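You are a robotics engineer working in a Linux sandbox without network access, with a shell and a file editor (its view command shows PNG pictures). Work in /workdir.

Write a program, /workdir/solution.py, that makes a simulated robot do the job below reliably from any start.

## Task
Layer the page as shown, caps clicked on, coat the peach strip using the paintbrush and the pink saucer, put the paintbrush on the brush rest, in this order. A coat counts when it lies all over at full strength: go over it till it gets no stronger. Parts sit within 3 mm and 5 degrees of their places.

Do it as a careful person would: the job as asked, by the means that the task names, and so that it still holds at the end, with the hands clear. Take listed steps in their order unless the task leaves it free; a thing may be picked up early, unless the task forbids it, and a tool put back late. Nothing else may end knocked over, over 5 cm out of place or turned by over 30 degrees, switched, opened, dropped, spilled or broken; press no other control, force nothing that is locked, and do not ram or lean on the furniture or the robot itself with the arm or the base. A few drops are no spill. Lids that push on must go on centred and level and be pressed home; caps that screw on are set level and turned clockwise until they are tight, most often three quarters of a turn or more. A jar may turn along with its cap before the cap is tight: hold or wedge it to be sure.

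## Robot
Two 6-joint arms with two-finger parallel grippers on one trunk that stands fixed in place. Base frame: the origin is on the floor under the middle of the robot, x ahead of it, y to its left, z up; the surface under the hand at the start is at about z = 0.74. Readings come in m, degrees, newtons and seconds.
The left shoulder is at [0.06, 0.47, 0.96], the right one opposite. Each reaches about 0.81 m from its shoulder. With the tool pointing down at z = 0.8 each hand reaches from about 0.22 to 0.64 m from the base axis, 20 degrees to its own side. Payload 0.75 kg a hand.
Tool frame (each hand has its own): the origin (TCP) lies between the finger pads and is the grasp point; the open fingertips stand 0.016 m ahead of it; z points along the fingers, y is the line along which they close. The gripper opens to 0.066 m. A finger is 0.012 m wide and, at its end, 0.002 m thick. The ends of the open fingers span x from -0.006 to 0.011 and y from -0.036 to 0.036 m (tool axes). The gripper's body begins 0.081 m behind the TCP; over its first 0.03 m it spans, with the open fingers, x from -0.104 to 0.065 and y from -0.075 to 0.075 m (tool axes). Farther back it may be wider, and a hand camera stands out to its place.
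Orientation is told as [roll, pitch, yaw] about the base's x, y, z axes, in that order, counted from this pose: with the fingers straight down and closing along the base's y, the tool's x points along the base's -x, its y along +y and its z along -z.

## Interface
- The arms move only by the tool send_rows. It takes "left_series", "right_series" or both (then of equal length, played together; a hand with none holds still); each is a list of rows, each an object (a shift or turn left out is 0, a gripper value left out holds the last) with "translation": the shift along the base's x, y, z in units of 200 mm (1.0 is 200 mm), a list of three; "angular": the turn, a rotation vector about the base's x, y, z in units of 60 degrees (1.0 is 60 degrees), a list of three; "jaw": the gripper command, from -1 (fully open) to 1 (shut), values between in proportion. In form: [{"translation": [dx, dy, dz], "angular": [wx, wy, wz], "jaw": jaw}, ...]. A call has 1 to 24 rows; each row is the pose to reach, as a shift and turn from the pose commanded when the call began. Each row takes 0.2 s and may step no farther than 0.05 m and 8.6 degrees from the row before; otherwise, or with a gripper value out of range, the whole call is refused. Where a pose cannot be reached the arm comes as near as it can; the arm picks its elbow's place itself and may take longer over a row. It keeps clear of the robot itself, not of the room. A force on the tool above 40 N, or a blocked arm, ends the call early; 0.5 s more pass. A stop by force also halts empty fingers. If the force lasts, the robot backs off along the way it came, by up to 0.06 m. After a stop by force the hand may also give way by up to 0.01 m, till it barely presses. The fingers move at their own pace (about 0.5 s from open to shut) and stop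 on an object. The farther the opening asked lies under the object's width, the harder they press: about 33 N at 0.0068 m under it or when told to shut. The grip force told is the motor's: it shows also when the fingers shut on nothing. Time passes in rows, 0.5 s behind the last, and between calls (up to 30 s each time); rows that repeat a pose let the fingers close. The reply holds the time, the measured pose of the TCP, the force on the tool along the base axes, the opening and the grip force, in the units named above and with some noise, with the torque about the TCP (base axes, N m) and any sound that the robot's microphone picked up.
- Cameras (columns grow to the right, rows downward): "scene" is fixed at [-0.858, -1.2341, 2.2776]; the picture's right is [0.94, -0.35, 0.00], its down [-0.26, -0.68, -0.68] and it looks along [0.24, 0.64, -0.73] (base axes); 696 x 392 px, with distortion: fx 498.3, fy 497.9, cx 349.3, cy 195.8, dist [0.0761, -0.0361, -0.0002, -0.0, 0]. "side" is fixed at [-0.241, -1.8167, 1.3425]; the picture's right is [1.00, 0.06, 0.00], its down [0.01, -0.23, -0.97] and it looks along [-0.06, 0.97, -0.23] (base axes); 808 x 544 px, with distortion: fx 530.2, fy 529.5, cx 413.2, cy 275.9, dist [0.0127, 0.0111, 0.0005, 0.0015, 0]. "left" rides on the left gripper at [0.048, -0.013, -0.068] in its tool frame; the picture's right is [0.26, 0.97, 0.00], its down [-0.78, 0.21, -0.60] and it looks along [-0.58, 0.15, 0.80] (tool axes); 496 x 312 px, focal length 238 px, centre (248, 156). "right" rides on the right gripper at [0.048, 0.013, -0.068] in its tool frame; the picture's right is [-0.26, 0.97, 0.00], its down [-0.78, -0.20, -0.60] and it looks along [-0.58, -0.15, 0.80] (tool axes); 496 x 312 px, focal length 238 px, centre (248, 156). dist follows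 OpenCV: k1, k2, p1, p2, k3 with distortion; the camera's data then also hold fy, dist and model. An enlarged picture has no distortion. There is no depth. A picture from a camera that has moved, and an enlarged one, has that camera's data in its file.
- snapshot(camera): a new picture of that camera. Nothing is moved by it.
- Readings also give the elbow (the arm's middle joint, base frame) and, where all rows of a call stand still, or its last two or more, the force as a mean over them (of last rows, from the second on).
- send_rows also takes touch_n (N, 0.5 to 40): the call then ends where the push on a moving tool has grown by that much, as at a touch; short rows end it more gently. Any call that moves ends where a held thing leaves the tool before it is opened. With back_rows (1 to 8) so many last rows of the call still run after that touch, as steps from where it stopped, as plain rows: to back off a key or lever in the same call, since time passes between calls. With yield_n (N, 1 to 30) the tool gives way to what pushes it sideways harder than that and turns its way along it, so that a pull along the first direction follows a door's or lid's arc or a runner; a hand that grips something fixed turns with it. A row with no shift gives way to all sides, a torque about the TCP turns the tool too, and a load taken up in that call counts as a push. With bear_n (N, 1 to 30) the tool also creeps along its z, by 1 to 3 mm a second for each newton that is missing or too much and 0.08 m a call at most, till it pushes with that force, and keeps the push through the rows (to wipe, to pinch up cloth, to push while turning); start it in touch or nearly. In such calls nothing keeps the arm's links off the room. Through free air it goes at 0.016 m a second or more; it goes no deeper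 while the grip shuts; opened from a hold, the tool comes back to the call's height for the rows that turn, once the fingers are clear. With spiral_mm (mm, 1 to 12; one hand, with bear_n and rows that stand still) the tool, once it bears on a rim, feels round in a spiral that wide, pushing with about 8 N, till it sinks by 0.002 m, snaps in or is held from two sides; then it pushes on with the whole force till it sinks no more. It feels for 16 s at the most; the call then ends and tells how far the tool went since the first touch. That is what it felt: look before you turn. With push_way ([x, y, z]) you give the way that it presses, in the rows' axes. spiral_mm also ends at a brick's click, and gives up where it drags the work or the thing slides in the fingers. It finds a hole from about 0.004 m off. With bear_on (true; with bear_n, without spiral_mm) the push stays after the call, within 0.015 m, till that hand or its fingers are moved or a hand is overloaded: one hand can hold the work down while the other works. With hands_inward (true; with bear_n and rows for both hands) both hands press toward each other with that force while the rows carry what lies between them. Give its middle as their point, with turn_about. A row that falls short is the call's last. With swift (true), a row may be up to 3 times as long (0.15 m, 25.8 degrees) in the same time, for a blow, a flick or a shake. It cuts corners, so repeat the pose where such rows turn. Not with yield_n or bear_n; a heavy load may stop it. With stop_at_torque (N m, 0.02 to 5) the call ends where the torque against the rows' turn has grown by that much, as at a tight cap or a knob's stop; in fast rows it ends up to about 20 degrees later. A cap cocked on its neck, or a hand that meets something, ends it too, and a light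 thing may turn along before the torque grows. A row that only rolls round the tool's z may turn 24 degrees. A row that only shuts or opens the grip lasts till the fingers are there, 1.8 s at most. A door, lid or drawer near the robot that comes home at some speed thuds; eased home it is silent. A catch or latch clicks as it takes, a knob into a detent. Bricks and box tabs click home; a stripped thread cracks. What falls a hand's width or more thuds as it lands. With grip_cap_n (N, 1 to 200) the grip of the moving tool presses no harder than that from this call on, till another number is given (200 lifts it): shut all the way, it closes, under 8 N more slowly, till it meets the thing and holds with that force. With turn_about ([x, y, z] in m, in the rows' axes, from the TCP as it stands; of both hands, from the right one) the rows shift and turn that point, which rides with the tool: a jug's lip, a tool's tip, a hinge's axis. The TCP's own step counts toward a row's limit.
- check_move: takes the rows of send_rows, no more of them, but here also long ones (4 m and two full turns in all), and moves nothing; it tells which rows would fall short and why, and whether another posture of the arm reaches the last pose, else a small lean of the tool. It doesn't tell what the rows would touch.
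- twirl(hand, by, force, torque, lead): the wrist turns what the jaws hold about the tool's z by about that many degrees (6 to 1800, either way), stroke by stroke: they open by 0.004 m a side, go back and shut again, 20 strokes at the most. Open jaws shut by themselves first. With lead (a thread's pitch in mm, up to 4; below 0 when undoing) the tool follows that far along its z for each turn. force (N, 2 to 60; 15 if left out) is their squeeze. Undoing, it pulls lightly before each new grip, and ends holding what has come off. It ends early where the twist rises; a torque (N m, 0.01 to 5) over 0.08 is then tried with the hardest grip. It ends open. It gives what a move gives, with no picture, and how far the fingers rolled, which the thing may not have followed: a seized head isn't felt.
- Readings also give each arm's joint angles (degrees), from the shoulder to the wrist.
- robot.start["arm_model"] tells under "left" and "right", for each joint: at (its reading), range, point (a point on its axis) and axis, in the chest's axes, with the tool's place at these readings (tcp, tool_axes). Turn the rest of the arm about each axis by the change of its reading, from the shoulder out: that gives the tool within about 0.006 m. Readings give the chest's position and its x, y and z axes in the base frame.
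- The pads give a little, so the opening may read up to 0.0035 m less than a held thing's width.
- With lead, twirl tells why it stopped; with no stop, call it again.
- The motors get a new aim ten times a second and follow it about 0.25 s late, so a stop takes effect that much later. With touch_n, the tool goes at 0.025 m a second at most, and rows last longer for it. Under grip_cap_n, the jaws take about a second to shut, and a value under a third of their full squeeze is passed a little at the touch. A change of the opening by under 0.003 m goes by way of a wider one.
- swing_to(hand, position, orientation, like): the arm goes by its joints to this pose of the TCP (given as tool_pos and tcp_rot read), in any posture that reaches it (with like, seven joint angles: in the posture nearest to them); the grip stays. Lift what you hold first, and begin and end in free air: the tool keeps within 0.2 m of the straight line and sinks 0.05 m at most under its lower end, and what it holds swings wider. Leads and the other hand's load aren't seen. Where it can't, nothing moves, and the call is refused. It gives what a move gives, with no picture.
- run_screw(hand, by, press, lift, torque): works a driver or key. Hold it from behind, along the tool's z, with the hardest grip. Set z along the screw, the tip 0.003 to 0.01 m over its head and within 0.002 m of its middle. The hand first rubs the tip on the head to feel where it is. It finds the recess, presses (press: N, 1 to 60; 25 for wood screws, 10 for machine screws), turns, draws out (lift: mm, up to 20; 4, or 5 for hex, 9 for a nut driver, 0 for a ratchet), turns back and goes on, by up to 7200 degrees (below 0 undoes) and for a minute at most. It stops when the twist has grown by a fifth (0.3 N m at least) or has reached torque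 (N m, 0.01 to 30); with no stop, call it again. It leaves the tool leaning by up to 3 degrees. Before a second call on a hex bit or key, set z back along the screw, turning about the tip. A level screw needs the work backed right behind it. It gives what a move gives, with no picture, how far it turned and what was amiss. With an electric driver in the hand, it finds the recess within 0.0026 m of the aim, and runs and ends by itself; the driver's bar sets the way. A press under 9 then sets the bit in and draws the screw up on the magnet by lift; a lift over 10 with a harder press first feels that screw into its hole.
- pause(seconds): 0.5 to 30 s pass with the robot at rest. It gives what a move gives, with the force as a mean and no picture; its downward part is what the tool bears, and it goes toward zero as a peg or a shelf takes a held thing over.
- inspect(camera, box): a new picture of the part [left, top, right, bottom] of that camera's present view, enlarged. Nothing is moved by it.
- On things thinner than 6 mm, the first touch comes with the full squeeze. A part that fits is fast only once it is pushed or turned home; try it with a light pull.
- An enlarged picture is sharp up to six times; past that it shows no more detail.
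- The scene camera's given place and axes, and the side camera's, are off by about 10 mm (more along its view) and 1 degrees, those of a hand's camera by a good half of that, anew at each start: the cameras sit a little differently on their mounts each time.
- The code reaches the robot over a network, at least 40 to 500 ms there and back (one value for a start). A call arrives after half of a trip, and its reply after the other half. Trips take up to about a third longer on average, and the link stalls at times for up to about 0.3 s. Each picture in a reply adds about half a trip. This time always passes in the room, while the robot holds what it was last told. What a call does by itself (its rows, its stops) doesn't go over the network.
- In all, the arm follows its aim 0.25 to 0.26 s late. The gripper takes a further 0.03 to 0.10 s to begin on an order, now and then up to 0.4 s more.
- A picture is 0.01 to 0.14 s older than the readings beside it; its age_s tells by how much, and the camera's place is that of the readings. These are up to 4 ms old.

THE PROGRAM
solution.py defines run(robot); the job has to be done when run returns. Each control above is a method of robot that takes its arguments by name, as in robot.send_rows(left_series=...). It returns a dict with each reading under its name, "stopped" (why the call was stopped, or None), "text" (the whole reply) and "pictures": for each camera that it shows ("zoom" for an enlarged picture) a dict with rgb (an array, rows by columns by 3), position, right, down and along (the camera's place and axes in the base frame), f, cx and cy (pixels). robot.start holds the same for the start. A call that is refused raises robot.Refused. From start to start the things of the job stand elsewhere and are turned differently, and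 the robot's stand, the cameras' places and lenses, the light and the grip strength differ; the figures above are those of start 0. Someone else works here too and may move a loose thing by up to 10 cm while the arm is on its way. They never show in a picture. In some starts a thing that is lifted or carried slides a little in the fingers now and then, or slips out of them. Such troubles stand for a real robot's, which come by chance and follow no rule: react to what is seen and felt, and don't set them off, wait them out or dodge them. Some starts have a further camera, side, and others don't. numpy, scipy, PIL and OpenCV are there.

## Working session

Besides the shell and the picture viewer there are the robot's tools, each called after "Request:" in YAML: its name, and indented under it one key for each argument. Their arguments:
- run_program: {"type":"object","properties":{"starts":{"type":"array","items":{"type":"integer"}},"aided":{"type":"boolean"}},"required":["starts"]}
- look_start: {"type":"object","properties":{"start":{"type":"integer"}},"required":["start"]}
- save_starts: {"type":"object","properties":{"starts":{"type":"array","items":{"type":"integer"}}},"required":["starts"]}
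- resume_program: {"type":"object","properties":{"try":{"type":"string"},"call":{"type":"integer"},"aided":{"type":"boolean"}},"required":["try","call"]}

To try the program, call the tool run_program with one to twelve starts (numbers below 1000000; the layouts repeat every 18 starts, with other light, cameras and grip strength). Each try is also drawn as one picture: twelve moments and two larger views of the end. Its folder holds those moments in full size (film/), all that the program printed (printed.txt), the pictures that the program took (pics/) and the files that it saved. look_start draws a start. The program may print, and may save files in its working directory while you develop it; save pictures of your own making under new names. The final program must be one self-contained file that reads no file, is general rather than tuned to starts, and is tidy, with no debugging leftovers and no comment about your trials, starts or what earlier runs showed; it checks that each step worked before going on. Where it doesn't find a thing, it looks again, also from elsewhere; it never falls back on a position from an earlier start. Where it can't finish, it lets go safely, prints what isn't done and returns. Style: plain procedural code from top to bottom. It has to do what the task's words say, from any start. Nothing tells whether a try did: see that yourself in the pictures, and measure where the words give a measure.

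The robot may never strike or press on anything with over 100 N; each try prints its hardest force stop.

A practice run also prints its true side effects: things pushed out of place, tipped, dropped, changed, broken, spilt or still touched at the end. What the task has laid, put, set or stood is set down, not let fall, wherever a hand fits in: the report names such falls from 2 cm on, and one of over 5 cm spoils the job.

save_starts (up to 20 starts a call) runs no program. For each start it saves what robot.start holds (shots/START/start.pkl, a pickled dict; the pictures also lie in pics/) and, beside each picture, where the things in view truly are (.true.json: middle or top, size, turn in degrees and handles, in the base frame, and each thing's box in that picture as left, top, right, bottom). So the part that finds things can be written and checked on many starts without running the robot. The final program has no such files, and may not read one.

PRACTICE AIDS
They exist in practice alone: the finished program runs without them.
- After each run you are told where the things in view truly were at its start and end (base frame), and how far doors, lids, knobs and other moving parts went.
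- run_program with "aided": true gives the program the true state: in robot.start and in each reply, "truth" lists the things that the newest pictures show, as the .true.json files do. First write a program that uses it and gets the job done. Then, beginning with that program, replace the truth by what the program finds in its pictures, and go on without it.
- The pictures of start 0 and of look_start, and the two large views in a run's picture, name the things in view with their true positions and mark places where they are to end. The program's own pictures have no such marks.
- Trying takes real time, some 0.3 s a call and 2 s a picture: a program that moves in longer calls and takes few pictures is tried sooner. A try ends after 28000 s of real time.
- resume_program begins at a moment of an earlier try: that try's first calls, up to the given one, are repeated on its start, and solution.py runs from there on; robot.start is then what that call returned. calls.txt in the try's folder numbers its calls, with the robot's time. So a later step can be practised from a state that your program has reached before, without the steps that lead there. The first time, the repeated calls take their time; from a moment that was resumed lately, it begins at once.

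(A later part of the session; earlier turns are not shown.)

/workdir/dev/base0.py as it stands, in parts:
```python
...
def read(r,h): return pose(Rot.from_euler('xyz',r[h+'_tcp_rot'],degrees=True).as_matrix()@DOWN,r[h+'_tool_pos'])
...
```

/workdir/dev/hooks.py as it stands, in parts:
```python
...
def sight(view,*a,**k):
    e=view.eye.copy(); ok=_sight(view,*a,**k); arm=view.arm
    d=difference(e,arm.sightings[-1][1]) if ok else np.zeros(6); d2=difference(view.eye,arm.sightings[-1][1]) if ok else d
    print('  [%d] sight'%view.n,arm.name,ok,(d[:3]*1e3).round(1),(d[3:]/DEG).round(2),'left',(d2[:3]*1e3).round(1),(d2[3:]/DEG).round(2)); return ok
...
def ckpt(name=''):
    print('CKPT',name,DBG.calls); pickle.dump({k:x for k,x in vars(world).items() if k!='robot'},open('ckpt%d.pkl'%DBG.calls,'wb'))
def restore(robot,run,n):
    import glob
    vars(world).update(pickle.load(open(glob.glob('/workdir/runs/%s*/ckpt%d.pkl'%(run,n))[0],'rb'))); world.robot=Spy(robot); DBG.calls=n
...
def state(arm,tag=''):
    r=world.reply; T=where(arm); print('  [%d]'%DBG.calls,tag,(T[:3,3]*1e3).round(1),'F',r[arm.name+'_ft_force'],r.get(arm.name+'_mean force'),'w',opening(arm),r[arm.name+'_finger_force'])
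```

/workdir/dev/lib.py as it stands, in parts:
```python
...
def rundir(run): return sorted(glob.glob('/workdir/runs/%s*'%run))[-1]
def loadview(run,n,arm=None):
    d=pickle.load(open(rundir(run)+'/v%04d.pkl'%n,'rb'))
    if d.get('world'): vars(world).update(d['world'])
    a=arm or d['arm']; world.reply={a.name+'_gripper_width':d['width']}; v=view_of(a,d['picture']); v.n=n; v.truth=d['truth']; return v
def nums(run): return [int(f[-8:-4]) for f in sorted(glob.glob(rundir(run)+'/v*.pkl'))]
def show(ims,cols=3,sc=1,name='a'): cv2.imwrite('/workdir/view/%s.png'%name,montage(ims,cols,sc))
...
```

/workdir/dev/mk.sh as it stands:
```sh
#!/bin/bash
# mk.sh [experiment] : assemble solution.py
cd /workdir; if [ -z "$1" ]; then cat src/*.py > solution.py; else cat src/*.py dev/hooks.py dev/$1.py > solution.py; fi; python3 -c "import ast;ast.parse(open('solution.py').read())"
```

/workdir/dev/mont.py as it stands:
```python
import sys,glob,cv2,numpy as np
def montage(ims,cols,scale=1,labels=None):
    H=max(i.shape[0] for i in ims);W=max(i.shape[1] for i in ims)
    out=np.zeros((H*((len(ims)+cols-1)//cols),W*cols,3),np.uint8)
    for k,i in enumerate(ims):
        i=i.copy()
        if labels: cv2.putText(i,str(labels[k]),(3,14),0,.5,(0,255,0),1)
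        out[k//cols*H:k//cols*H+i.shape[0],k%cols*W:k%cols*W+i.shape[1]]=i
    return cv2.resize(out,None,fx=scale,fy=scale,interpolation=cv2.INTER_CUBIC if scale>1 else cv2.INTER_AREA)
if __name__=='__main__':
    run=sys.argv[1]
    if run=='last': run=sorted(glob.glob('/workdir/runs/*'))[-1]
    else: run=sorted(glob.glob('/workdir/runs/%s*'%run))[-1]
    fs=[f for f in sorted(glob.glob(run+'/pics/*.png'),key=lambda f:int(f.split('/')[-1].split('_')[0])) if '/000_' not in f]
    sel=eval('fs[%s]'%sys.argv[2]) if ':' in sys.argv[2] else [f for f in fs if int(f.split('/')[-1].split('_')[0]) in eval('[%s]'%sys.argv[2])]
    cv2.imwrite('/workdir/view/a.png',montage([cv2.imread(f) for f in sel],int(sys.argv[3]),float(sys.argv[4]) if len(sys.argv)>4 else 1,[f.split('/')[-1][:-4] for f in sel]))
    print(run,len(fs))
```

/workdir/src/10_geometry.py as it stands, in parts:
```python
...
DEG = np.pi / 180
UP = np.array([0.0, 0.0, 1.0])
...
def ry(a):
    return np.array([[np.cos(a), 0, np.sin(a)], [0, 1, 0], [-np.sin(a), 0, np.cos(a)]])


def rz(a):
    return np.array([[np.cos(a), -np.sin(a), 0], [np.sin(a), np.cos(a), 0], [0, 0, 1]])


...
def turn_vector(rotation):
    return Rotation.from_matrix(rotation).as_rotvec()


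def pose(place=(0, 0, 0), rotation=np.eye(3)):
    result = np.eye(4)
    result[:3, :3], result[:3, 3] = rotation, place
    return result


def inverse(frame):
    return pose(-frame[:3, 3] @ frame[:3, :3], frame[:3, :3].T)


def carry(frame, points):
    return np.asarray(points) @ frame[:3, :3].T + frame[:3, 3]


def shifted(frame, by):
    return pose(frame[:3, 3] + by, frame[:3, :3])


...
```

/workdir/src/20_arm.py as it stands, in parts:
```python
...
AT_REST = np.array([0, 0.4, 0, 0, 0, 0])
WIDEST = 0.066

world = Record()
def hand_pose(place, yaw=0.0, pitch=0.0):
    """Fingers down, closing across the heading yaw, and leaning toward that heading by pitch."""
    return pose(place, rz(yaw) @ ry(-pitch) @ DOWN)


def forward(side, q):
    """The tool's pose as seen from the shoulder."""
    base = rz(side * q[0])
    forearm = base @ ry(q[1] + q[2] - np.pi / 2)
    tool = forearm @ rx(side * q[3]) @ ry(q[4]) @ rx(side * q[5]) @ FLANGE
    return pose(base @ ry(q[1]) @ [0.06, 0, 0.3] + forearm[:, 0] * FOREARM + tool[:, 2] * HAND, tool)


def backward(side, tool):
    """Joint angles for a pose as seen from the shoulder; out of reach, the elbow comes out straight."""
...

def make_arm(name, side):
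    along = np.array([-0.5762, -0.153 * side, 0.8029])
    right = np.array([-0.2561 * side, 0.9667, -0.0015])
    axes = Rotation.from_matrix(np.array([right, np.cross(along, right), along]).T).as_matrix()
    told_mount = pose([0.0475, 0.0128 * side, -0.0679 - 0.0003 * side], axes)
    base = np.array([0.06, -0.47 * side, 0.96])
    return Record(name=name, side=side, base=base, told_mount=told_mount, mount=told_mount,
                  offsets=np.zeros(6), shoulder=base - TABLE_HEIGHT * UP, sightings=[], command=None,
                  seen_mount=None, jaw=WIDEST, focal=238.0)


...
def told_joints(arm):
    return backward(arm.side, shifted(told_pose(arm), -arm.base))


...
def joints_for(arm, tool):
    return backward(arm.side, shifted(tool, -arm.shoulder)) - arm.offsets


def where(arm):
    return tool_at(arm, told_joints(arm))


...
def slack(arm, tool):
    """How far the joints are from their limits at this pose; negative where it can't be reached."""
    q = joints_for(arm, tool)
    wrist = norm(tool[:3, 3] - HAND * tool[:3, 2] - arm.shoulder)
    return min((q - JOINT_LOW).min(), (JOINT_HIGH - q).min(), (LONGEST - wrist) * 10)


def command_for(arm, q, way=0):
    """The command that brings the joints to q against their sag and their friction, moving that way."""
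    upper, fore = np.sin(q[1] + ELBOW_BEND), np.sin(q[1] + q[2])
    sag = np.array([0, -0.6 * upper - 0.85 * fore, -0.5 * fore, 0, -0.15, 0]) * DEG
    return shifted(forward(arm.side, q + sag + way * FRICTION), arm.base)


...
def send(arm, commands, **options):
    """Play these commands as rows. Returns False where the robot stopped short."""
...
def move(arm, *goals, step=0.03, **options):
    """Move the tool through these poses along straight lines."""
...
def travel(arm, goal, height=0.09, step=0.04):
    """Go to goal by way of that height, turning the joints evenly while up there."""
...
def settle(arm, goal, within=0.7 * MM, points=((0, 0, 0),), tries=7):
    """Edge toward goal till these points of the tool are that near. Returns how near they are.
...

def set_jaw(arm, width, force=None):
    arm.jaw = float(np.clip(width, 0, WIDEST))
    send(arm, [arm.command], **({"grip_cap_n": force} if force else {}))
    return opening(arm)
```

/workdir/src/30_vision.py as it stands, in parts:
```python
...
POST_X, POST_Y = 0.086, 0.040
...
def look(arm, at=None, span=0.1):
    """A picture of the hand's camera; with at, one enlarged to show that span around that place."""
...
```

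Request:
resume_program:
  try: "023_start0"
  call: 115
  aided: true

```text
start 0: the program ran to its end; ended at 246 s after 41 calls; force stops 0; side effects: none; picture: runs/024_start0/film.png
truly, at the start (base frame, m): blue strip middle [0.44, 0.275, 0.763], turned -90.0 degrees; blue strip middle [0.44, -0.1, 0.763], turned -90.0 degrees; black strip middle [0.44, 0.355, 0.763], turned -90.0 degrees; black strip middle [0.44, 0.425, 0.763], turned -90.0 degrees; peach strip middle [0.44, 0.188, 0.763], turned -90.0 degrees; post cap middle [0.461, -0.264, 0.755], turned 53.0 degrees; post cap middle [0.576, -0.062, 0.755], turned -141.0 degrees; post cap middle [0.283, 0.088, 0.747], turned 86.0 degrees; post cap middle [0.49, -0.226, 0.755], turned -106.0 degrees; post cap middle [0.407, -0.405, 0.746], turned 103.0 degrees; paintbrush middle [0.514, -0.193, 0.769], turned 171.0 degrees; pink saucer middle [0.496, -0.38, 0.753], turned 12.0 degrees; brush rest top [0.415, -0.185, 0.765], turned 90.0 degrees; paintbrush bristles middle [0.41, -0.177, 0.773], turned to 0.1 degrees (shut -45.0, open 45.0); journal with brass posts middle [0.44, 0.05, 0.765], turned -90.0 degrees; brown work board middle [0.44, 0.05, 0.755], turned -90.0 degrees
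truly, at the end (base frame, m): blue strip middle [0.44, 0.091, 0.763], turned -90.0 degrees; blue strip middle [0.44, 0.011, 0.763], turned -90.0 degrees; black strip middle [0.441, 0.009, 0.767], turned -90.0 degrees; black strip middle [0.44, 0.09, 0.767], turned -90.0 degrees; peach strip middle [0.44, 0.049, 0.771], turned -90.0 degrees; post cap middle [0.368, 0.012, 0.776], turned 67.0 degrees; post cap middle [0.576, -0.062, 0.755], turned -141.0 degrees; post cap middle [0.569, -0.196, 0.755], turned -89.0 degrees; post cap middle [0.283, 0.088, 0.747], turned 86.0 degrees; post cap middle [0.49, -0.226, 0.755], turned -106.0 degrees; post cap middle [0.407, -0.405, 0.746], turned 103.0 degrees; paintbrush middle [0.514, -0.193, 0.769], turned 171.0 degrees; pink saucer middle [0.496, -0.38, 0.753], turned 12.0 degrees; brush rest top [0.415, -0.185, 0.765], turned 90.0 degrees; journal with brass posts middle [0.44, 0.05, 0.765], turned -90.0 degrees; brown work board middle [0.44, 0.05, 0.755], turned -90.0 degrees
truly, parts that move: paintbrush bristles turns from -45 (shut) to 45 (open) degrees: 0.1 at the start, 0.1 to 0.1 on the way, 0.1 at the end
  23.4 -314.    25.7] F [0.4, -0.3, 1.2] [0.49, -0.4, 0.77] w 0.0125 33.1
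  [137] sight right True [-0.6 -0.1  0.3] [-0.    0.03  0.03] left [-0.2 -0.   0.1] [-0.01  0.05  0.03]
0.42743257943285806
  [142] above [-82.3 -39.6  57.5] F [-1.8, -1.5, -0.2] None w 0.0125 33.0
CKPT  143
  [144] z0.006 [-81.3 -37.5  57.1] F [-0.6, 0.2, 1.4] [0.52, 0.28, 0.87] w 0.0125 32.8
  [145] z0.003 [-81.3 -37.5  53.6] F [-0.1, -0.5, 0.9] [-0.49, -0.48, 0.95] w 0.0125 32.7
  [146] z0 [-80.6 -36.7  52.8] F [0.2, 1.1, 9.2] [0.28, 0.39, 9.05] w 0.0125 32.6
  [147] z-0.003 [-80.3 -36.2  52.8] F [0.4, -0.1, 11.5] [-0.07, 0.02, 11.24] w 0.0125 33.1
  [148] z-0.006 [-80.3 -36.   52.6] F [-1.7, -1.7, 11.6] [-0.98, -1.46, 11.74] w 0.0125 33.3
  [149] z-0.009 [-79.5 -35.   52.1] F [-1.5, -2.3, 13.3] [-1.1, -2.12, 13.37] w 0.0125 33.4
  [150] z-0.012 [-79.1 -34.5  52.3] F [-1.9, -3.9, 14.7] [-1.65, -3.41, 15.33] w 0.0125 32.7
clock: 241.7
left_tool_pos: [0.2983, 0.4416, 0.9817]
left_tcp_rot: [-3.7, 0.3, 2.1]
left_ft_force: [-0.1, -0.7, 1.2]
left_mean force: [0.01, -0.15, 0.34]
left_wrist_torque: [-0.01, 0.0, 0.0]
left_gripper_width: 0.066
left_finger_force: 0.1
left_joint angles: [3.7, -20.6, 0.0, 126.2, 3.9, 74.4, 4.7]
left_elbow: [0.0111, 0.4731, 1.262]
right_tool_pos: [0.358, 0.0221, 0.7917]
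right_tcp_rot: [2.7, -2.8, 3.3]
right_ft_force: [-1.9, -3.9, 14.7]
right_mean force: [-1.65, -3.41, 15.33]
right_wrist_torque: [-0.23, 0.17, -0.03]
right_gripper_width: 0.0125
right_finger_force: 32.7
right_joint angles: [59.1, 54.2, 0.0, 54.5, -0.8, 67.5, 55.9]
right_elbow: [0.2029, -0.2311, 1.0871]
right joints allow a turn about the tool's z of: [120.0, -230.0]
chest position: [-0.0002, 0.0001, 0.9599]
chest axes: [[1.0, 0.0, 0.0002], [0.0, 1.0, 0.0001], [-0.0002, -0.0001, 1.0]]
   T post cap [0.359, 0.016, 0.783] 54.0 3 [0.776, 0.789] 
   T post cap [0.576, -0.062, 0.755] -141.0 0 [0.749, 0.761] 
   T post cap [0.569, -0.196, 0.755] -89.0 0 [0.749, 0.761] 
   T post cap [0.283, 0.088, 0.747] 86.0 89 [0.739, 0.755] 
   T post cap [0.49, -0.226, 0.755] -106.0 0 [0.749, 0.761] 
   T post cap [0.407, -0.405, 0.746] 103.0 0 [0.74, 0.752] 
   T post cap [0.368, 0.012, 0.776] 67.0 87 [0.766, 0.785] 
   T post cap [0.576, -0.062, 0.755] -141.0 0 [0.749, 0.761] 
   T post cap [0.569, -0.196, 0.755] -89.0 0 [0.749, 0.761] 
   T post cap [0.283, 0.088, 0.747] 86.0 89 [0.739, 0.755] 
   T post cap [0.49, -0.226, 0.755] -106.0 0 [0.749, 0.761] 
   T post cap [0.407, -0.405, 0.746] 103.0 0 [0.74, 0.752]
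```

```bash
cd /workdir; head -20 runs/024_start0/printed.txt; cat > dev/t8.py <<'E'
from lib import *
run=sys.argv[1]; ns=[int(a) for a in sys.argv[3:]] or nums(run); print(ns)
ims=[]
for n in ns:
    d=pickle.load(open(rundir(run)+'/v%04d.pkl'%n,'rb')); im=np.ascontiguousarray(d['picture']['rgb'][...,::-1]); im=cv2.resize(im,(496,312)); cv2.putText(im,str(n),(3,14),0,.5,(0,255,255),1); ims.append(im)
show(ims,int(sys.argv[2]),1 if len(ims)<10 else .75)
E
cd dev; python3 t8.py 024 4
```

```text
  [117] sight left True [ 0.2  0.5 -0. ] [ 0.1  -0.12 -0.25] left [ 0.2  0.5 -0.2] [ 0.09 -0.11 -0.24]
  [120] sight left True [ 0.3 -0.3  0.1] [ 0.    0.13 -0.05] left [ 0.1 -0.2  0.1] [-0.01  0.11 -0.03]
  [124] sight right True [0.4 1.  0.8] [0.03 0.09 0.21] left [0.1 0.8 0.1] [0.05 0.08 0.26]
  [128] sight right False [0. 0. 0.] [0. 0. 0.] left [0. 0. 0.] [0. 0. 0.]
0.2277776197149202
  [132] at [  24.7 -313.8   26. ] F [0.6, 0.9, -0.4] None w 0.03 0.1
  [134] gripped [  23.4 -314.    25.7] F [0.4, -0.3, 1.2] [0.49, -0.4, 0.77] w 0.0125 33.1
  [137] sight right True [-0.6 -0.1  0.3] [-0.    0.03  0.03] left [-0.2 -0.   0.1] [-0.01  0.05  0.03]
0.42743257943285806
  [142] above [-82.3 -39.6  57.5] F [-1.8, -1.5, -0.2] None w 0.0125 33.0
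CKPT  143
  [144] z0.006 [-81.3 -37.5  57.1] F [-0.6, 0.2, 1.4] [0.52, 0.28, 0.87] w 0.0125 32.8
  [145] z0.003 [-81.3 -37.5  53.6] F [-0.1, -0.5, 0.9] [-0.49, -0.48, 0.95] w 0.0125 32.7
  [146] z0 [-80.6 -36.7  52.8] F [0.2, 1.1, 9.2] [0.28, 0.39, 9.05] w 0.0125 32.6
  [147] z-0.003 [-80.3 -36.2  52.8] F [0.4, -0.1, 11.5] [-0.07, 0.02, 11.24] w 0.0125 33.1
  [148] z-0.006 [-80.3 -36.   52.6] F [-1.7, -1.7, 11.6] [-0.98, -1.46, 11.74] w 0.0125 33.3
  [149] z-0.009 [-79.5 -35.   52.1] F [-1.5, -2.3, 13.3] [-1.1, -2.12, 13.37] w 0.0125 33.4
  [150] z-0.012 [-79.1 -34.5  52.3] F [-1.9, -3.9, 14.7] [-1.65, -3.41, 15.33] w 0.0125 32.7
clock: 241.7
left_tool_pos: [0.2983, 0.4416, 0.9817]
[117, 118, 120, 121, 124, 125, 128, 129, 133, 135, 137, 138, 143, 151, 155]
```

View /workdir/view/a.png

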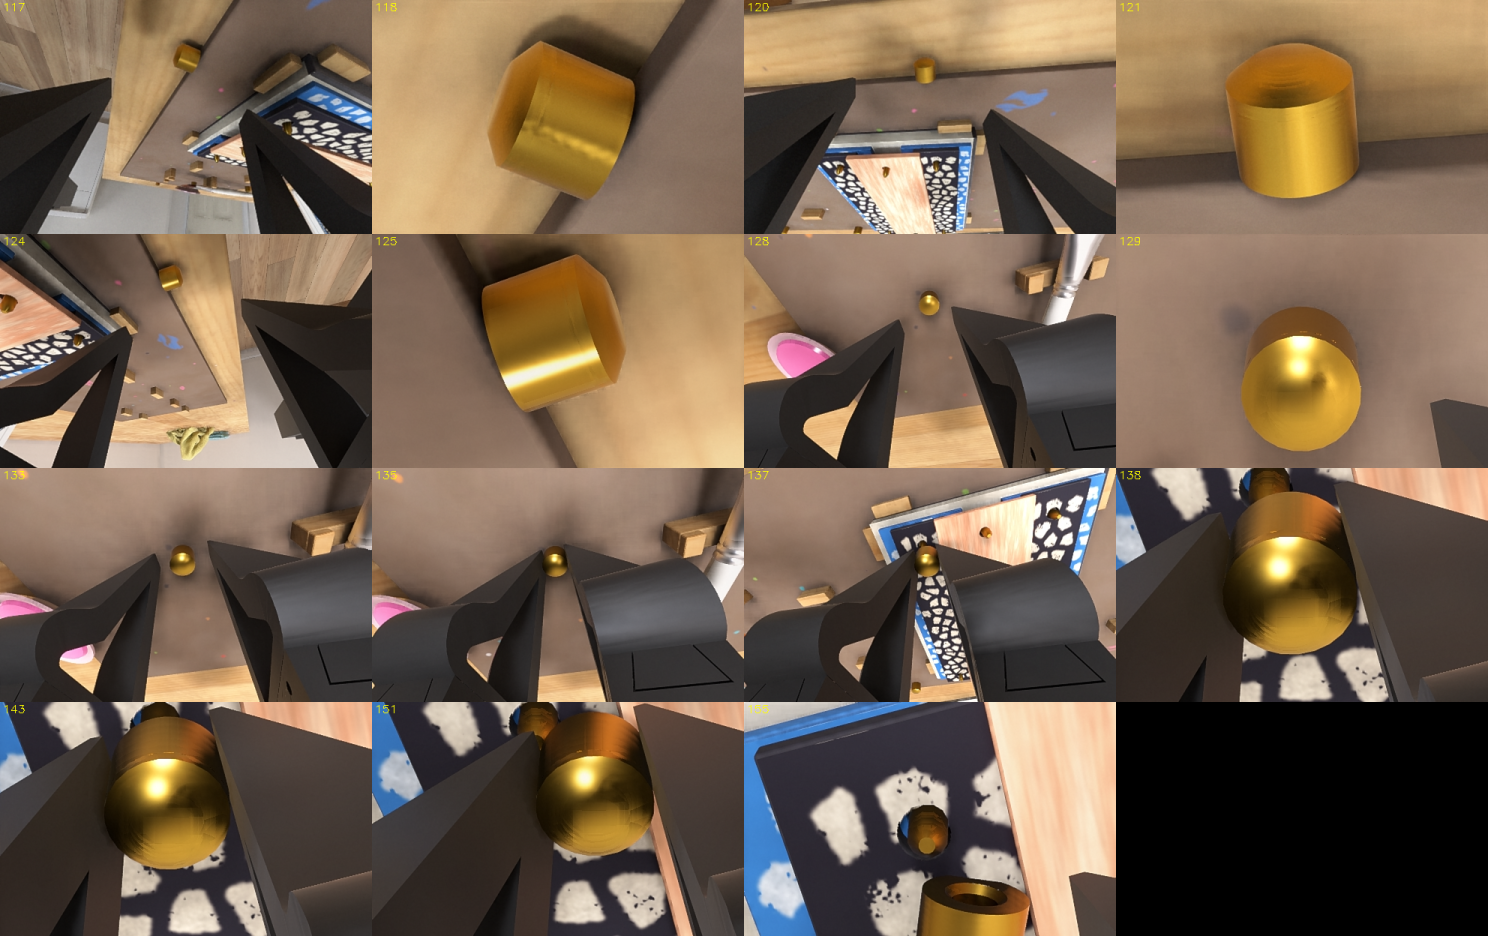

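```bash
cd /workdir; cat > dev/x6.py <<'E'
def run(robot):
    restore(robot,'024',143); L,R=world.left,world.right; arm=R
    G=hand_pose([.0024,0,.017]); seat=pose([-POST_X,-POST_Y,.029]); state(arm,'above')
    print(settle(arm,shifted(seat@G,.011*UP),points=[[.0024,0,.017]])*1e3); state(arm,'above')
    move(arm,shifted(seat@G,.004*UP),step=.003); state(arm,'4mm'); truth('cap','right')
    look(arm,carry(where(arm),[0,0,.012]),.04)
    for f in (5,10,15,20):
        send(arm,[arm.command]*8,bear_n=f); state(arm,'bear%d'%f); print(world.reply['text'].split('clock')[0], world.reply['text'].split('chest axes')[1][60:])
    look(arm,carry(where(arm),[0,0,.012]),.04)
    truth('cap','right')
    set_jaw(arm,.03); move(arm,shifted(seat@G,.04*UP)); look(arm,seat[:3,3],.04); truth('cap','right')
_t=truth
def truth(name,cam='scene'):
    r=world.robot.snapshot(camera=cam)
    for t in r.get('truth',[]):
        if name in t['name'] and t['centre'][2]>.765: print('   T',t)
E
dev/mk.sh x6
```

```text
(no output)
```

Request:
resume_program:
  try: "024_start0"
  call: 143
  aided: true

```text
start 0: the program ran to its end; ended at 256 s after 20 calls; force stops 0; side effects: none; picture: runs/025_start0/film.png
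truly, at the start (base frame, m): blue strip middle [0.44, 0.275, 0.763], turned -90.0 degrees; blue strip middle [0.44, -0.1, 0.763], turned -90.0 degrees; black strip middle [0.44, 0.355, 0.763], turned -90.0 degrees; black strip middle [0.44, 0.425, 0.763], turned -90.0 degrees; peach strip middle [0.44, 0.188, 0.763], turned -90.0 degrees; post cap middle [0.461, -0.264, 0.755], turned 53.0 degrees; post cap middle [0.576, -0.062, 0.755], turned -141.0 degrees; post cap middle [0.283, 0.088, 0.747], turned 86.0 degrees; post cap middle [0.49, -0.226, 0.755], turned -106.0 degrees; post cap middle [0.407, -0.405, 0.746], turned 103.0 degrees; paintbrush middle [0.514, -0.193, 0.769], turned 171.0 degrees; pink saucer middle [0.496, -0.38, 0.753], turned 12.0 degrees; brush rest top [0.415, -0.185, 0.765], turned 90.0 degrees; paintbrush bristles middle [0.41, -0.177, 0.773], turned to 0.1 degrees (shut -45.0, open 45.0); journal with brass posts middle [0.44, 0.05, 0.765], turned -90.0 degrees; brown work board middle [0.44, 0.05, 0.755], turned -90.0 degrees
truly, at the end (base frame, m): blue strip middle [0.441, 0.092, 0.763], turned -90.0 degrees; blue strip middle [0.441, 0.012, 0.763], turned -90.0 degrees; black strip middle [0.442, 0.011, 0.767], turned -90.0 degrees; black strip middle [0.441, 0.092, 0.767], turned -90.0 degrees; peach strip middle [0.442, 0.052, 0.771], turned -90.0 degrees; post cap middle [0.355, 0.012, 0.776], turned 55.0 degrees; post cap middle [0.576, -0.061, 0.755], turned -141.0 degrees; post cap middle [0.49, -0.225, 0.755], turned -106.0 degrees; post cap middle [0.407, -0.405, 0.746], turned 103.0 degrees; paintbrush middle [0.514, -0.191, 0.769], turned 171.0 degrees; pink saucer middle [0.496, -0.379, 0.753], turned 12.0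 degrees; brush rest top [0.415, -0.184, 0.765], turned 90.0 degrees; journal with brass posts middle [0.441, 0.052, 0.765], turned -90.0 degrees; brown work board middle [0.441, 0.051, 0.755], turned -90.0 degrees; paintbrush bristles middle [0.411, -0.176, 0.773], turned to 0.1 degrees (shut -45.0, open 45.0); leaflet middle [0.751, 0.047, 0.873], turned -83.0 degrees
truly, parts that move: paintbrush bristles turns from -45 (shut) to 45 (open) degrees: 0.1 at the start, 0.1 to 0.1 on the way, 0.1 at the end
  [143] above [-82.3 -39.6  57.5] F [-1.8, -1.5, -0.2] None w 0.0125 33.0
0.6827558575994584
  [150] above [-83.8 -40.5  57.7] F [0.2, 0.5, -0.4] None w 0.0125 32.9
  [151] 4mm [-83.3 -40.   50.1] F [-1.7, -3.9, 0.4] None w 0.0125 33.0
   T {'name': 'post cap', 'centre': [0.355, 0.01, 0.78], 'size': [0.014, 0.014, 0.012], 'yaw': 52.0, 'tilt': 0, 'foot_top_z': [0.774, 0.787]}
  [154] bear5 [-83.2 -39.3  47.1] F [-2.4, -4.4, 1.7] [-3.73, -6.12, 4.49] w 0.0125 33.3
 
  [155] heard: snap
  [155] bear10 [-83.3 -39.5  45.3] F [-5.7, -10.4, 10.0] [-6.6, -10.81, 11.06] w 0.0125 33.3
 , 1.0]]
heard: snap
  [156] bear15 [-83.1 -39.3  45.2] F [-7.8, -14.0, 16.7] [-7.66, -12.56, 14.52] w 0.0125 33.3
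 , 1.0]]
  [157] bear20 [-82.8 -39.2  44.9] F [-8.5, -14.7, 19.8] [-8.9, -15.41, 18.71] w 0.0125 33.0
 , 1.0]]
   T {'name': 'post cap', 'centre': [0.355, 0.011, 0.776], 'size': [0.014, 0.014, 0.012], 'yaw': 54.0, 'tilt': 0, 'foot_top_z': [0.769, 0.782]}
   T {'name': 'post cap', 'centre': [0.355, 0.012, 0.776], 'size': [0.014, 0.014, 0.012], 'yaw': 55.0, 'tilt': 0, 'foot_top_z': [0.769, 0.782]}
```

```bash
cd /workdir; cat >> src/20_arm.py <<'E'
E
python3 - <<'E'
s=open('/workdir/src/20_arm.py').read()
s=s.replace('''def make_arm(''','''def levers(side, q):
    """How the tool shifts and turns with each joint; one row to a joint."""
    tool = forward(side, q)
    moved = [forward(side, q + step) for step in np.eye(6) * 1e-4]
    return np.array([np.r_[m[:3, 3] - tool[:3, 3], turn_vector(m[:3, :3] @ tool[:3, :3].T)] for m in moved]) / 1e-4


def make_arm(''',1)
open('/workdir/src/20_arm.py','w').write(s)
E
cat > dev/x7.py <<'E'
LOG=[]
def log(arm):
    r=world.reply; q=told_joints(arm); c=backward(arm.side,shifted(arm.command,-arm.base)); sag=backward(arm.side,shifted(command_for(arm,q),-arm.base))-q
    F=r.get(arm.name+'_mean force') or r[arm.name+'_ft_force']
    LOG.append(np.r_[(c-q-sag),-levers(arm.side,q)@np.r_[F,r[arm.name+'_wrist_torque']]])
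def run(robot):
    restore(robot,'024',143); L,R=world.left,world.right; arm=R
    G=hand_pose([.0024,0,.017]); seat=pose([-POST_X,-POST_Y,.029]); state(arm,'above')
    print(settle(arm,shifted(seat@G,.011*UP),points=[[.0024,0,.017]])*1e3); state(arm,'above')
    move(arm,shifted(seat@G,.004*UP),step=.003); state(arm,'4mm'); log(arm)
    K=np.array([80,80,80,20,20,10.])
    for f in (4,8,12,16,0):
        q=joints_for(arm,seat@G); lv=levers(arm.side,q); way=np.sign(q-joints_for(arm,shifted(seat@G,.004*UP)))
        send(arm,[command_for(arm,q-lv[:,2]*f/K,way*(f>0))]*4); state(arm,'f%d'%f); log(arm)
    truth('cap','right')
    for j in range(6):
        for s in (-1,1):
            d=np.zeros(6); d[j]=s*(1.5 if j<3 else 3)*DEG
            send(arm,[command_for(arm,q+d)]*4); log(arm)
    A=np.array(LOG); print(np.c_[A[:,:6]/DEG,A[:,6:]].round(2))
    for j in range(6): print(j,np.polyfit(A[:,j],A[:,6+j],1))
_t=truth
def truth(name,cam='scene'):
    r=world.robot.snapshot(camera=cam)
    for t in r.get('truth',[]):
        if name in t['name'] and t['centre'][2]>.765 or 'journal' in t['name']: print('   T',t)
E
dev/mk.sh x7
```

```text
(no output)
```

Request:
resume_program:
  try: "024_start0"
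  call: 143
  aided: true

```text
start 0: the program ran to its end; ended at 269 s after 28 calls; force stops 2, the hardest at 50 N; side effects: page cap1 is still touched; picture: runs/026_start0/film.png
truly, at the start (base frame, m): blue strip middle [0.44, 0.275, 0.763], turned -90.0 degrees; blue strip middle [0.44, -0.1, 0.763], turned -90.0 degrees; black strip middle [0.44, 0.355, 0.763], turned -90.0 degrees; black strip middle [0.44, 0.425, 0.763], turned -90.0 degrees; peach strip middle [0.44, 0.188, 0.763], turned -90.0 degrees; post cap middle [0.461, -0.264, 0.755], turned 53.0 degrees; post cap middle [0.576, -0.062, 0.755], turned -141.0 degrees; post cap middle [0.283, 0.088, 0.747], turned 86.0 degrees; post cap middle [0.49, -0.226, 0.755], turned -106.0 degrees; post cap middle [0.407, -0.405, 0.746], turned 103.0 degrees; paintbrush middle [0.514, -0.193, 0.769], turned 171.0 degrees; pink saucer middle [0.496, -0.38, 0.753], turned 12.0 degrees; brush rest top [0.415, -0.185, 0.765], turned 90.0 degrees; paintbrush bristles middle [0.41, -0.177, 0.773], turned to 0.1 degrees (shut -45.0, open 45.0); journal with brass posts middle [0.44, 0.05, 0.765], turned -90.0 degrees; brown work board middle [0.44, 0.05, 0.755], turned -90.0 degrees
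truly, at the end (base frame, m): blue strip middle [0.44, 0.09, 0.763], turned -90.0 degrees; blue strip middle [0.439, 0.011, 0.763], turned -90.0 degrees; black strip middle [0.441, 0.009, 0.767], turned -90.0 degrees; black strip middle [0.44, 0.09, 0.767], turned -90.0 degrees; peach strip middle [0.44, 0.049, 0.771], turned -90.0 degrees; post cap middle [0.354, 0.013, 0.786], turned 64.0 degrees; post cap middle [0.576, -0.062, 0.755], turned -141.0 degrees; post cap middle [0.49, -0.226, 0.755], turned -106.0 degrees; post cap middle [0.407, -0.405, 0.746], turned 103.0 degrees; paintbrush middle [0.514, -0.193, 0.769], turned 171.0 degrees; pink saucer middle [0.496, -0.38, 0.753], turned 12.0 degrees; brush rest top [0.415, -0.185, 0.765], turned 90.0 degrees; journal with brass posts middle [0.44, 0.05, 0.765], turned -90.0 degrees; brown work board middle [0.44, 0.05, 0.755], turned -90.0 degrees; paintbrush bristles middle [0.411, -0.177, 0.773], turned to 0.1 degrees (shut -45.0, open 45.0); leaflet middle [0.751, 0.047, 0.873], turned -83.0 degrees
truly, parts that move: paintbrush bristles turns from -45 (shut) to 45 (open) degrees: 0.1 at the start, 0.1 to 0.1 on the way, 0.1 at the end
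5 33.3
  [153] f8 [-83.8 -40.5  43.5] F [2.2, 2.3, 28.8] [2.04, 2.74, 28.51] w 0.0125 33.1
  [154] STOPPED stopped in row 4 (right hand): the force on the tool passed its limit at 41 N (the readings are from after the stop); the commanded pose is now the measured one
  [154] heard: pop
  [155] f12 [-83.8 -39.9  44.8] F [0.7, 2.2, 3.5] None w 0.0123 33.5
  [156] STOPPED stopped in row 4 (right hand): the force on the tool passed its limit at 50 N (the readings are from after the stop); the commanded pose is now the measured one
  [157] heard: snap
  [157] f16 [-83.9 -40.3  44.2] F [0.4, 2.2, 0.9] None w 0.0123 32.9
  [158] heard: pop
  [158] f0 [-84. -40.  45.] F [-1.2, -1.6, -0.4] [-0.79, -1.75, -0.07] w 0.0123 32.7
   T {'name': 'post cap', 'centre': [0.354, 0.01, 0.777], 'size': [0.014, 0.014, 0.012], 'yaw': 53.0, 'tilt': 0, 'foot_top_z': [0.771, 0.783]}
   T {'name': 'journal with brass posts', 'centre': [0.44, 0.05, 0.765], 'size': [0.146, 0.21, 0.032], 'yaw': -90.0, 'tilt': 0, 'foot_top_z': [0.749, 0.781]}
[[-0.    0.21  0.5  -0.05 -0.22  0.05  0.1   1.59  0.81  0.09 -0.04  0.02]
 [ 0.    2.33  1.11  0.09 -0.15 -0.2   0.12 10.    4.74  0.08 -0.27  0.02]
 [ 0.03  4.    1.6   0.01  0.4  -0.23  0.17 16.78  9.24  0.05  0.85  0.02]
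 [-0.   -0.    0.13  0.03  0.02  0.09 -0.31  2.27  1.57 -0.12  0.36  0.01]
 [-0.01 -0.01  0.05 -0.   -0.03 -0.   -0.39  0.73  0.74 -0.2   0.27 -0.06]
 [-0.07  0.08 -0.37  0.12  0.42 -0.39  0.14 -0.31 -0.53  0.03 -0.32 -0.01]
 [-1.45  0.28 -0.77 -0.01  0.79 -0.12 -1.29  1.94  2.07 -0.42  0.98 -0.04]
 [ 1.29  0.19 -0.56  0.25  0.47  0.13  0.93  0.21  0.65  0.39  0.47  0.  ]
 [-0.22 -0.65 -0.69  0.32  0.21 -0.2  -0.12 -0.64  0.16 -0.03  0.47  0.02]
 [-0.13  1.89 -0.99  0.2   0.79  0.02  0.2   1.37  0.5   0.   -0.13 -0.05]
 [-0.02  0.4  -0.78  0.06  0.32  0.03 -0.03 -0.4  -0.59  0.01 -0.38  0.03]
 [-0.05  0.63  0.01  0.14  1.13  0.01  0.04  3.16  3.74  0.01  2.01 -0.03]
 [-0.75  0.73 -0.69 -0.48  0.32 -0.13 -1.12  0.04 -0.48 -0.44 -0.5  -0.01]
 [ 0.66  0.72 -0.65  0.51  0.47  0.04  0.98  0.2  -0.5   0.42 -0.55  0.04]
 [ 0.15  0.73 -0.74 -0.09 -1.16  0.24  0.17  4.5  -0.89  0.06 -3.1   0.05]
 [-0.07  0.82 -0.31 -0.01  0.27 -0.03  0.15 -0.38 -1.04  0.02 -0.77 -0.03]
 [-0.07  0.76 -0.17  0.09  0.16 -0.26 -0.03  0.18 -0.26  0.04 -0.28  0.01]
 [-0.09  0.75 -0.15  0.14  0.16  0.2  -0.02 -0.31 -0.88 -0.03 -0.7   0.  ]]
0 [53.7568  0.0236]
1 [205.5228  -0.4864]
2 [172.1606   1.6338]
3 [43.2281 -0.0579]
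4 [93.4434 -0.487 ]
5 [1.6986 0.0013]
```

```bash
cd /workdir; head -9 runs/026_start0/printed.txt; grep -n "" runs/026_start0/calls.txt | sed -n 150,158p | cut -c1-260
```

```text
  [143] above [-82.3 -39.6  57.5] F [-1.8, -1.5, -0.2] None w 0.0125 33.0
0.9110858075907012
  [150] above [-83.3 -39.2  57.7] F [1.0, 1.0, -1.4] None w 0.0125 33.2
  [151] 4mm [-83.  -38.6  51.4] F [0.3, 0.1, 2.9] None w 0.0125 33.4
  [152] heard: snap
  [152] f4 [-83.7 -40.5  44.9] F [-0.2, -1.9, 20.5] [-0.49, -1.3, 18.22] w 0.0125 33.3
  [153] f8 [-83.8 -40.5  43.5] F [2.2, 2.3, 28.8] [2.04, 2.74, 28.51] w 0.0125 33.1
  [154] STOPPED stopped in row 4 (right hand): the force on the tool passed its limit at 41 N (the readings are from after the stop); the commanded pose is now the measured one
  [154] heard: pop
150:150 239.0 s send_rows
151:151 240.7 s send_rows
152:152 242.3 s send_rows
153:153 243.8 s send_rows
154:154 245.4 s send_rows
155:155 246.4 s swing_to
156:156 247.9 s send_rows
157:157 248.9 s swing_to
158:158 250.4 s send_rows
```

```bash
cd /workdir; python3 - <<'E'
import pickle
d=pickle.load(open('shots/0/start.pkl','rb'))
for j in d['arm_model']['right']['joints'] if isinstance(d['arm_model']['right'],dict) and 'joints' in d['arm_model']['right'] else d['arm_model']['right']: print(j)
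s=open('/workdir/src/20_arm.py').read()
s=s.replace("WIDEST = 0.066\n","STIFFNESS = np.array([55, 240, 260, 45, 100, 10])\nWIDEST = 0.066\n")
s=s.replace('''def set_jaw(''','''def press(arm, goal, force):
    """Go down to goal and push straight down there with about that force."""
    q = joints_for(arm, goal)
    down = -levers(arm.side, q)[:, 2]
    return send(arm, [command_for(arm, q + down * force / STIFFNESS, np.sign(down) * (abs(down) > 0.05))] * 4)


def set_jaw(''')
open('/workdir/src/20_arm.py','w').write(s)
E
cat > dev/x8.py <<'E'
def run(robot):
    restore(robot,'023',115); L,R=world.left,world.right; arm=R
    c=np.array([.074,-.243,.029])
    travel(arm,hand_pose([.06,-.28,.14],81*DEG,-15*DEG)); v=look(arm); sight(v); look(arm,c+[-.07,.011,0],.1); look(arm,c+[.04,0,0],.14)
    travel(arm,hand_pose([.06,-.33,.08],81*DEG,20*DEG)); v=look(arm); sight(v); look(arm,c+[-.07,.011,0],.1); look(arm,c+[.04,0,0],.14)
    travel(arm,hand_pose([.05,-.42,.10],0*DEG,0*DEG)); v=look(arm); sight(v); look(arm,[.056,-.43,.013],.14)
    travel(arm,hand_pose([.07,-.1,.16],25*DEG,35*DEG)); look(arm,[.3,0,.14],.4)
E
dev/mk.sh x8
```

```text
at
range
point
axis
slides
tcp
tool_axes
```

Request:
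resume_program:
  try: "023_start0"
  call: 115
  aided: true

```text
start 0: the program ran to its end; ended at 209 s after 13 calls; force stops 0; side effects: none; picture: runs/027_start0/film.png
truly, at the start (base frame, m): blue strip middle [0.44, 0.275, 0.763], turned -90.0 degrees; blue strip middle [0.44, -0.1, 0.763], turned -90.0 degrees; black strip middle [0.44, 0.355, 0.763], turned -90.0 degrees; black strip middle [0.44, 0.425, 0.763], turned -90.0 degrees; peach strip middle [0.44, 0.188, 0.763], turned -90.0 degrees; post cap middle [0.461, -0.264, 0.755], turned 53.0 degrees; post cap middle [0.576, -0.062, 0.755], turned -141.0 degrees; post cap middle [0.283, 0.088, 0.747], turned 86.0 degrees; post cap middle [0.49, -0.226, 0.755], turned -106.0 degrees; post cap middle [0.407, -0.405, 0.746], turned 103.0 degrees; paintbrush middle [0.514, -0.193, 0.769], turned 171.0 degrees; pink saucer middle [0.496, -0.38, 0.753], turned 12.0 degrees; brush rest top [0.415, -0.185, 0.765], turned 90.0 degrees; paintbrush bristles middle [0.41, -0.177, 0.773], turned to 0.1 degrees (shut -45.0, open 45.0); journal with brass posts middle [0.44, 0.05, 0.765], turned -90.0 degrees; brown work board middle [0.44, 0.05, 0.755], turned -90.0 degrees
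truly, at the end (base frame, m): blue strip middle [0.44, 0.09, 0.763], turned -90.0 degrees; blue strip middle [0.44, 0.01, 0.763], turned -90.0 degrees; black strip middle [0.441, 0.009, 0.767], turned -90.0 degrees; black strip middle [0.44, 0.09, 0.767], turned -90.0 degrees; peach strip middle [0.44, 0.049, 0.771], turned -90.0 degrees; post cap middle [0.461, -0.264, 0.755], turned 53.0 degrees; post cap middle [0.576, -0.062, 0.755], turned -141.0 degrees; post cap middle [0.49, -0.226, 0.755], turned -106.0 degrees; post cap middle [0.407, -0.405, 0.746], turned 103.0 degrees; paintbrush middle [0.514, -0.193, 0.769], turned 171.0 degrees; pink saucer middle [0.496, -0.38, 0.753], turned 12.0 degrees; brush rest top [0.415, -0.185, 0.765], turned 90.0 degrees; journal with brass posts middle [0.44, 0.05, 0.765], turned -90.0 degrees; brown work board middle [0.44, 0.05, 0.755], turned -90.0 degrees; paintbrush bristles middle [0.41, -0.177, 0.773], turned to 0.1 degrees (shut -45.0, open 45.0); leaflet middle [0.751, 0.047, 0.873], turned -83.0 degrees
truly, parts that move: paintbrush bristles turns from -45 (shut) to 45 (open) degrees: 0.1 at the start, 0.1 to 0.1 on the way, 0.1 at the end
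  [117] sight right True [ 0.  -0.2 -0.1] [0.17 0.14 0.17] left [-0.   0.4 -0.1] [0.13 0.02 0.08]
  [121] sight right True [ 0.2 -0.2  0.8] [-0.09 -0.02  0.03] left [-0.  -0.2  0.7] [-0.06 -0.01 -0.01]
  [125] sight right False [0. 0. 0.] [0. 0. 0.] left [0. 0. 0.] [0. 0. 0.]
```

```bash
cd /workdir/dev; python3 t8.py 027 3
```

```text
[117, 118, 119, 121, 122, 123, 125, 126, 128]
```

View /workdir/view/a.png

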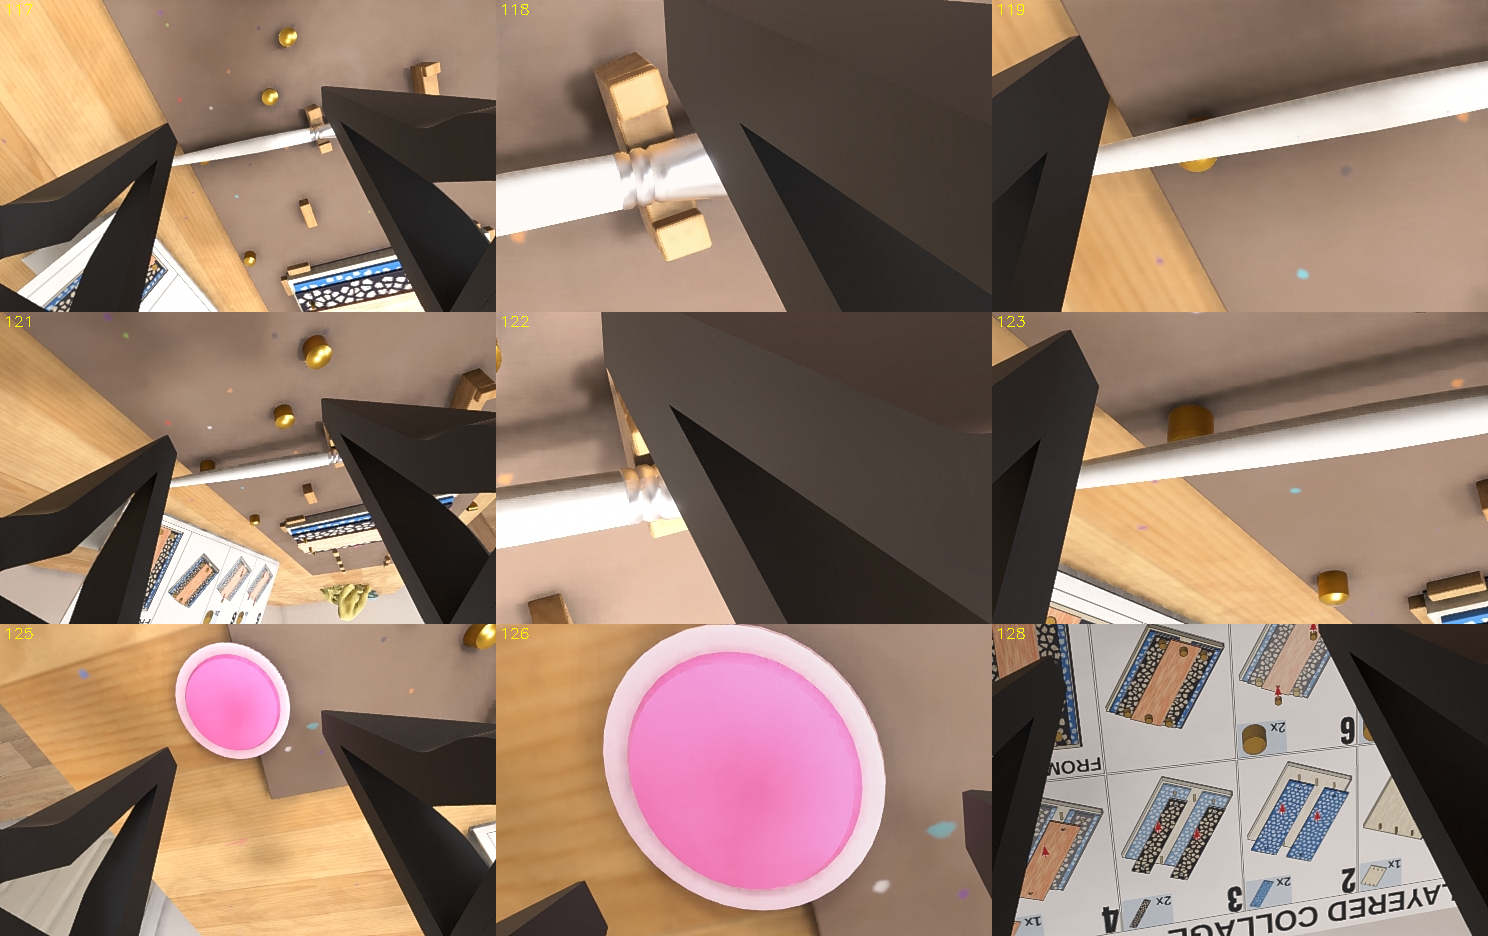

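```bash
cd /workdir; python3 - <<'E'
import pickle
d=pickle.load(open('shots/0/start.pkl','rb'))
print(d['arm_model']['right']['range'])
E
cat > dev/x9.py <<'E'
def run(robot):
    restore(robot,'023',115); L,R=world.left,world.right; arm=R
    B=pose([.074,-.243,.029],rz(171*DEG)@ry(-3*DEG))
    G=hand_pose([.015,0,.009]); set_jaw(arm,.035)
    travel(arm,shifted(B@G,.07*UP),.12); v=look(arm); sight(v); look(arm,carry(B,[.09,0,0]),.07)
    move(arm,shifted(B@G,.004*UP),step=.015); settle(arm,B@G); set_jaw(arm,0,200); state(arm,'gripped')
    B2=pose([-.023,-.235,.030])
    travel(arm,shifted(B2@G,.03*UP),.1); look(arm); look(arm,carry(where(arm)@inverse(G),[.09,0,0]),.07); truth('brush','right')
    move(arm,shifted(B2@G,.004*UP),step=.01); settle(arm,shifted(B2@G,.001*UP)); state(arm,'down'); set_jaw(arm,.035); move(arm,shifted(B2@G,.05*UP)); truth('brush','right')
    travel(arm,hand_pose([.05,-.275,.07],90*DEG,0*DEG)); v=look(arm); sight(v); look(arm,carry(B2,[.09,0,0]),.08)
    travel(arm,hand_pose([.05,-.30,.07],90*DEG,35*DEG)); v=look(arm); sight(v); look(arm,carry(B2,[.09,0,0]),.08)
    G=hand_pose([-.035,0,.004],0,45*DEG); print('slack',slack(arm,B2@G))
    travel(arm,shifted(B2@G,.03*UP)); look(arm); move(arm,shifted(B2@G,.004*UP),step=.015); settle(arm,B2@G); state(arm,'at'); set_jaw(arm,0,200); state(arm,'gripped'); 
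    move(arm,shifted(B2@G,.08*UP)); look(arm);  truth('brush','right'); world.G=G; ckpt()
E
dev/mk.sh x9
```

```text
[[-175.0, 175.0], [-104.0, 70.0], [0.0, 0.0], [2.0, 178.0], [-175.0, 175.0], [-105.0, 126.0], [-175.0, 175.0]]
```

Request:
resume_program:
  try: "023_start0"
  call: 115
  aided: true

```text
start 0: the program ran to its end; ended at 252 s after 41 calls; force stops 0; side effects: page board is still touched; picture: runs/028_start0/film.png
truly, at the start (base frame, m): blue strip middle [0.44, 0.275, 0.763], turned -90.0 degrees; blue strip middle [0.44, -0.1, 0.763], turned -90.0 degrees; black strip middle [0.44, 0.355, 0.763], turned -90.0 degrees; black strip middle [0.44, 0.425, 0.763], turned -90.0 degrees; peach strip middle [0.44, 0.188, 0.763], turned -90.0 degrees; post cap middle [0.461, -0.264, 0.755], turned 53.0 degrees; post cap middle [0.576, -0.062, 0.755], turned -141.0 degrees; post cap middle [0.283, 0.088, 0.747], turned 86.0 degrees; post cap middle [0.49, -0.226, 0.755], turned -106.0 degrees; post cap middle [0.407, -0.405, 0.746], turned 103.0 degrees; paintbrush middle [0.514, -0.193, 0.769], turned 171.0 degrees; pink saucer middle [0.496, -0.38, 0.753], turned 12.0 degrees; brush rest top [0.415, -0.185, 0.765], turned 90.0 degrees; paintbrush bristles middle [0.41, -0.177, 0.773], turned to 0.1 degrees (shut -45.0, open 45.0); journal with brass posts middle [0.44, 0.05, 0.765], turned -90.0 degrees; brown work board middle [0.44, 0.05, 0.755], turned -90.0 degrees
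truly, at the end (base frame, m): blue strip middle [0.433, 0.081, 0.799], turned -90.0 degrees; blue strip middle [0.433, 0.002, 0.805], turned -90.0 degrees; black strip middle [0.434, 0.001, 0.809], turned -90.0 degrees; black strip middle [0.433, 0.082, 0.803], turned -90.0 degrees; peach strip middle [0.434, 0.041, 0.81], turned -90.0 degrees; post cap middle [0.453, -0.273, 0.816], turned 52.0 degrees; post cap middle [0.568, -0.072, 0.795], turned -141.0 degrees; post cap middle [0.561, -0.205, 0.805], turned -89.0 degrees; post cap middle [0.482, -0.235, 0.812], turned -106.0 degrees; post cap middle [0.407, -0.405, 0.746], turned 103.0 degrees; paintbrush middle [0.409, -0.187, 0.827], turned 0.0 degrees; pink saucer middle [0.495, -0.418, 0.746], turned -4.0 degrees; brush rest top [0.408, -0.193, 0.823], turned 90.0 degrees; paintbrush bristles middle [0.514, -0.187, 0.823], turned to 0.0 degrees (shut -45.0, open 45.0); journal with brass posts middle [0.433, 0.041, 0.804], turned -90.0 degrees; brown work board middle [0.433, 0.041, 0.794], turned -90.0 degrees
truly, parts that move: paintbrush bristles turns from -45 (shut) to 45 (open) degrees: 0.1 at the start, 0 to 0.1 on the way, 0 at the end
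  [119] sight right True [ 0.6 -1.1 -0. ] [-0.42  0.13  0.27] left [ 0.4 -0.7 -0.1] [-0.19 -0.06  0.09]
  [124] gripped [  59.2 -241.    38.2] F [1.4, 1.1, 0.8] [1.72, 1.17, 0.23] w 0.0115 33.1
   T paintbrush [0.419, -0.184, 0.8] 0.0 0 [0.793, 0.807] 
   T brush rest None 90.0 None None 
   T paintbrush bristles [0.523, -0.183, 0.8] None None None 0.1
  [133] down [  -8.5 -235.4   39.7] F [-0.4, -1.4, 1.3] None w 0.0115 33.2
   T paintbrush [0.416, -0.185, 0.77] 0.0 1 [0.763, 0.778] 
   T brush rest None 90.0 None None 
   T paintbrush bristles [0.521, -0.185, 0.771] None None None 0.1
  [138] sight right True [ 0.2 -0.4 -0.3] [ 0.03 -0.04  0.06] left [-0.1 -0.2 -0.3] [ 0.04 -0.01  0.08]
  [141] sight right True [ 0.3  0.1 -0.9] [ 0.06 -0.05 -0.02] left [ 0.4 -0.  -0.9] [ 0.03 -0.04 -0.04]
slack 0.3701482723528847
  [152] at [ -55.9 -235.5   35.9] F [1.6, -1.3, 14.3] None w 0.0355 1.3
  [153] gripped [ -55.9 -235.5   36. ] F [3.4, -1.2, 13.2] [2.07, -1.55, 13.91] w 0.0355 32.7
   T paintbrush [0.409, -0.187, 0.827] 0.0 65 [0.811, 0.843] 
   T brush rest None 90.0 None None 
   T paintbrush bristles [0.514, -0.187, 0.823] None None None 0.0
CKPT  156
```

```bash
cd /workdir/dev; python3 t8.py 028 4
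```

```text
[119, 120, 127, 128, 138, 139, 141, 142, 144, 155]
```

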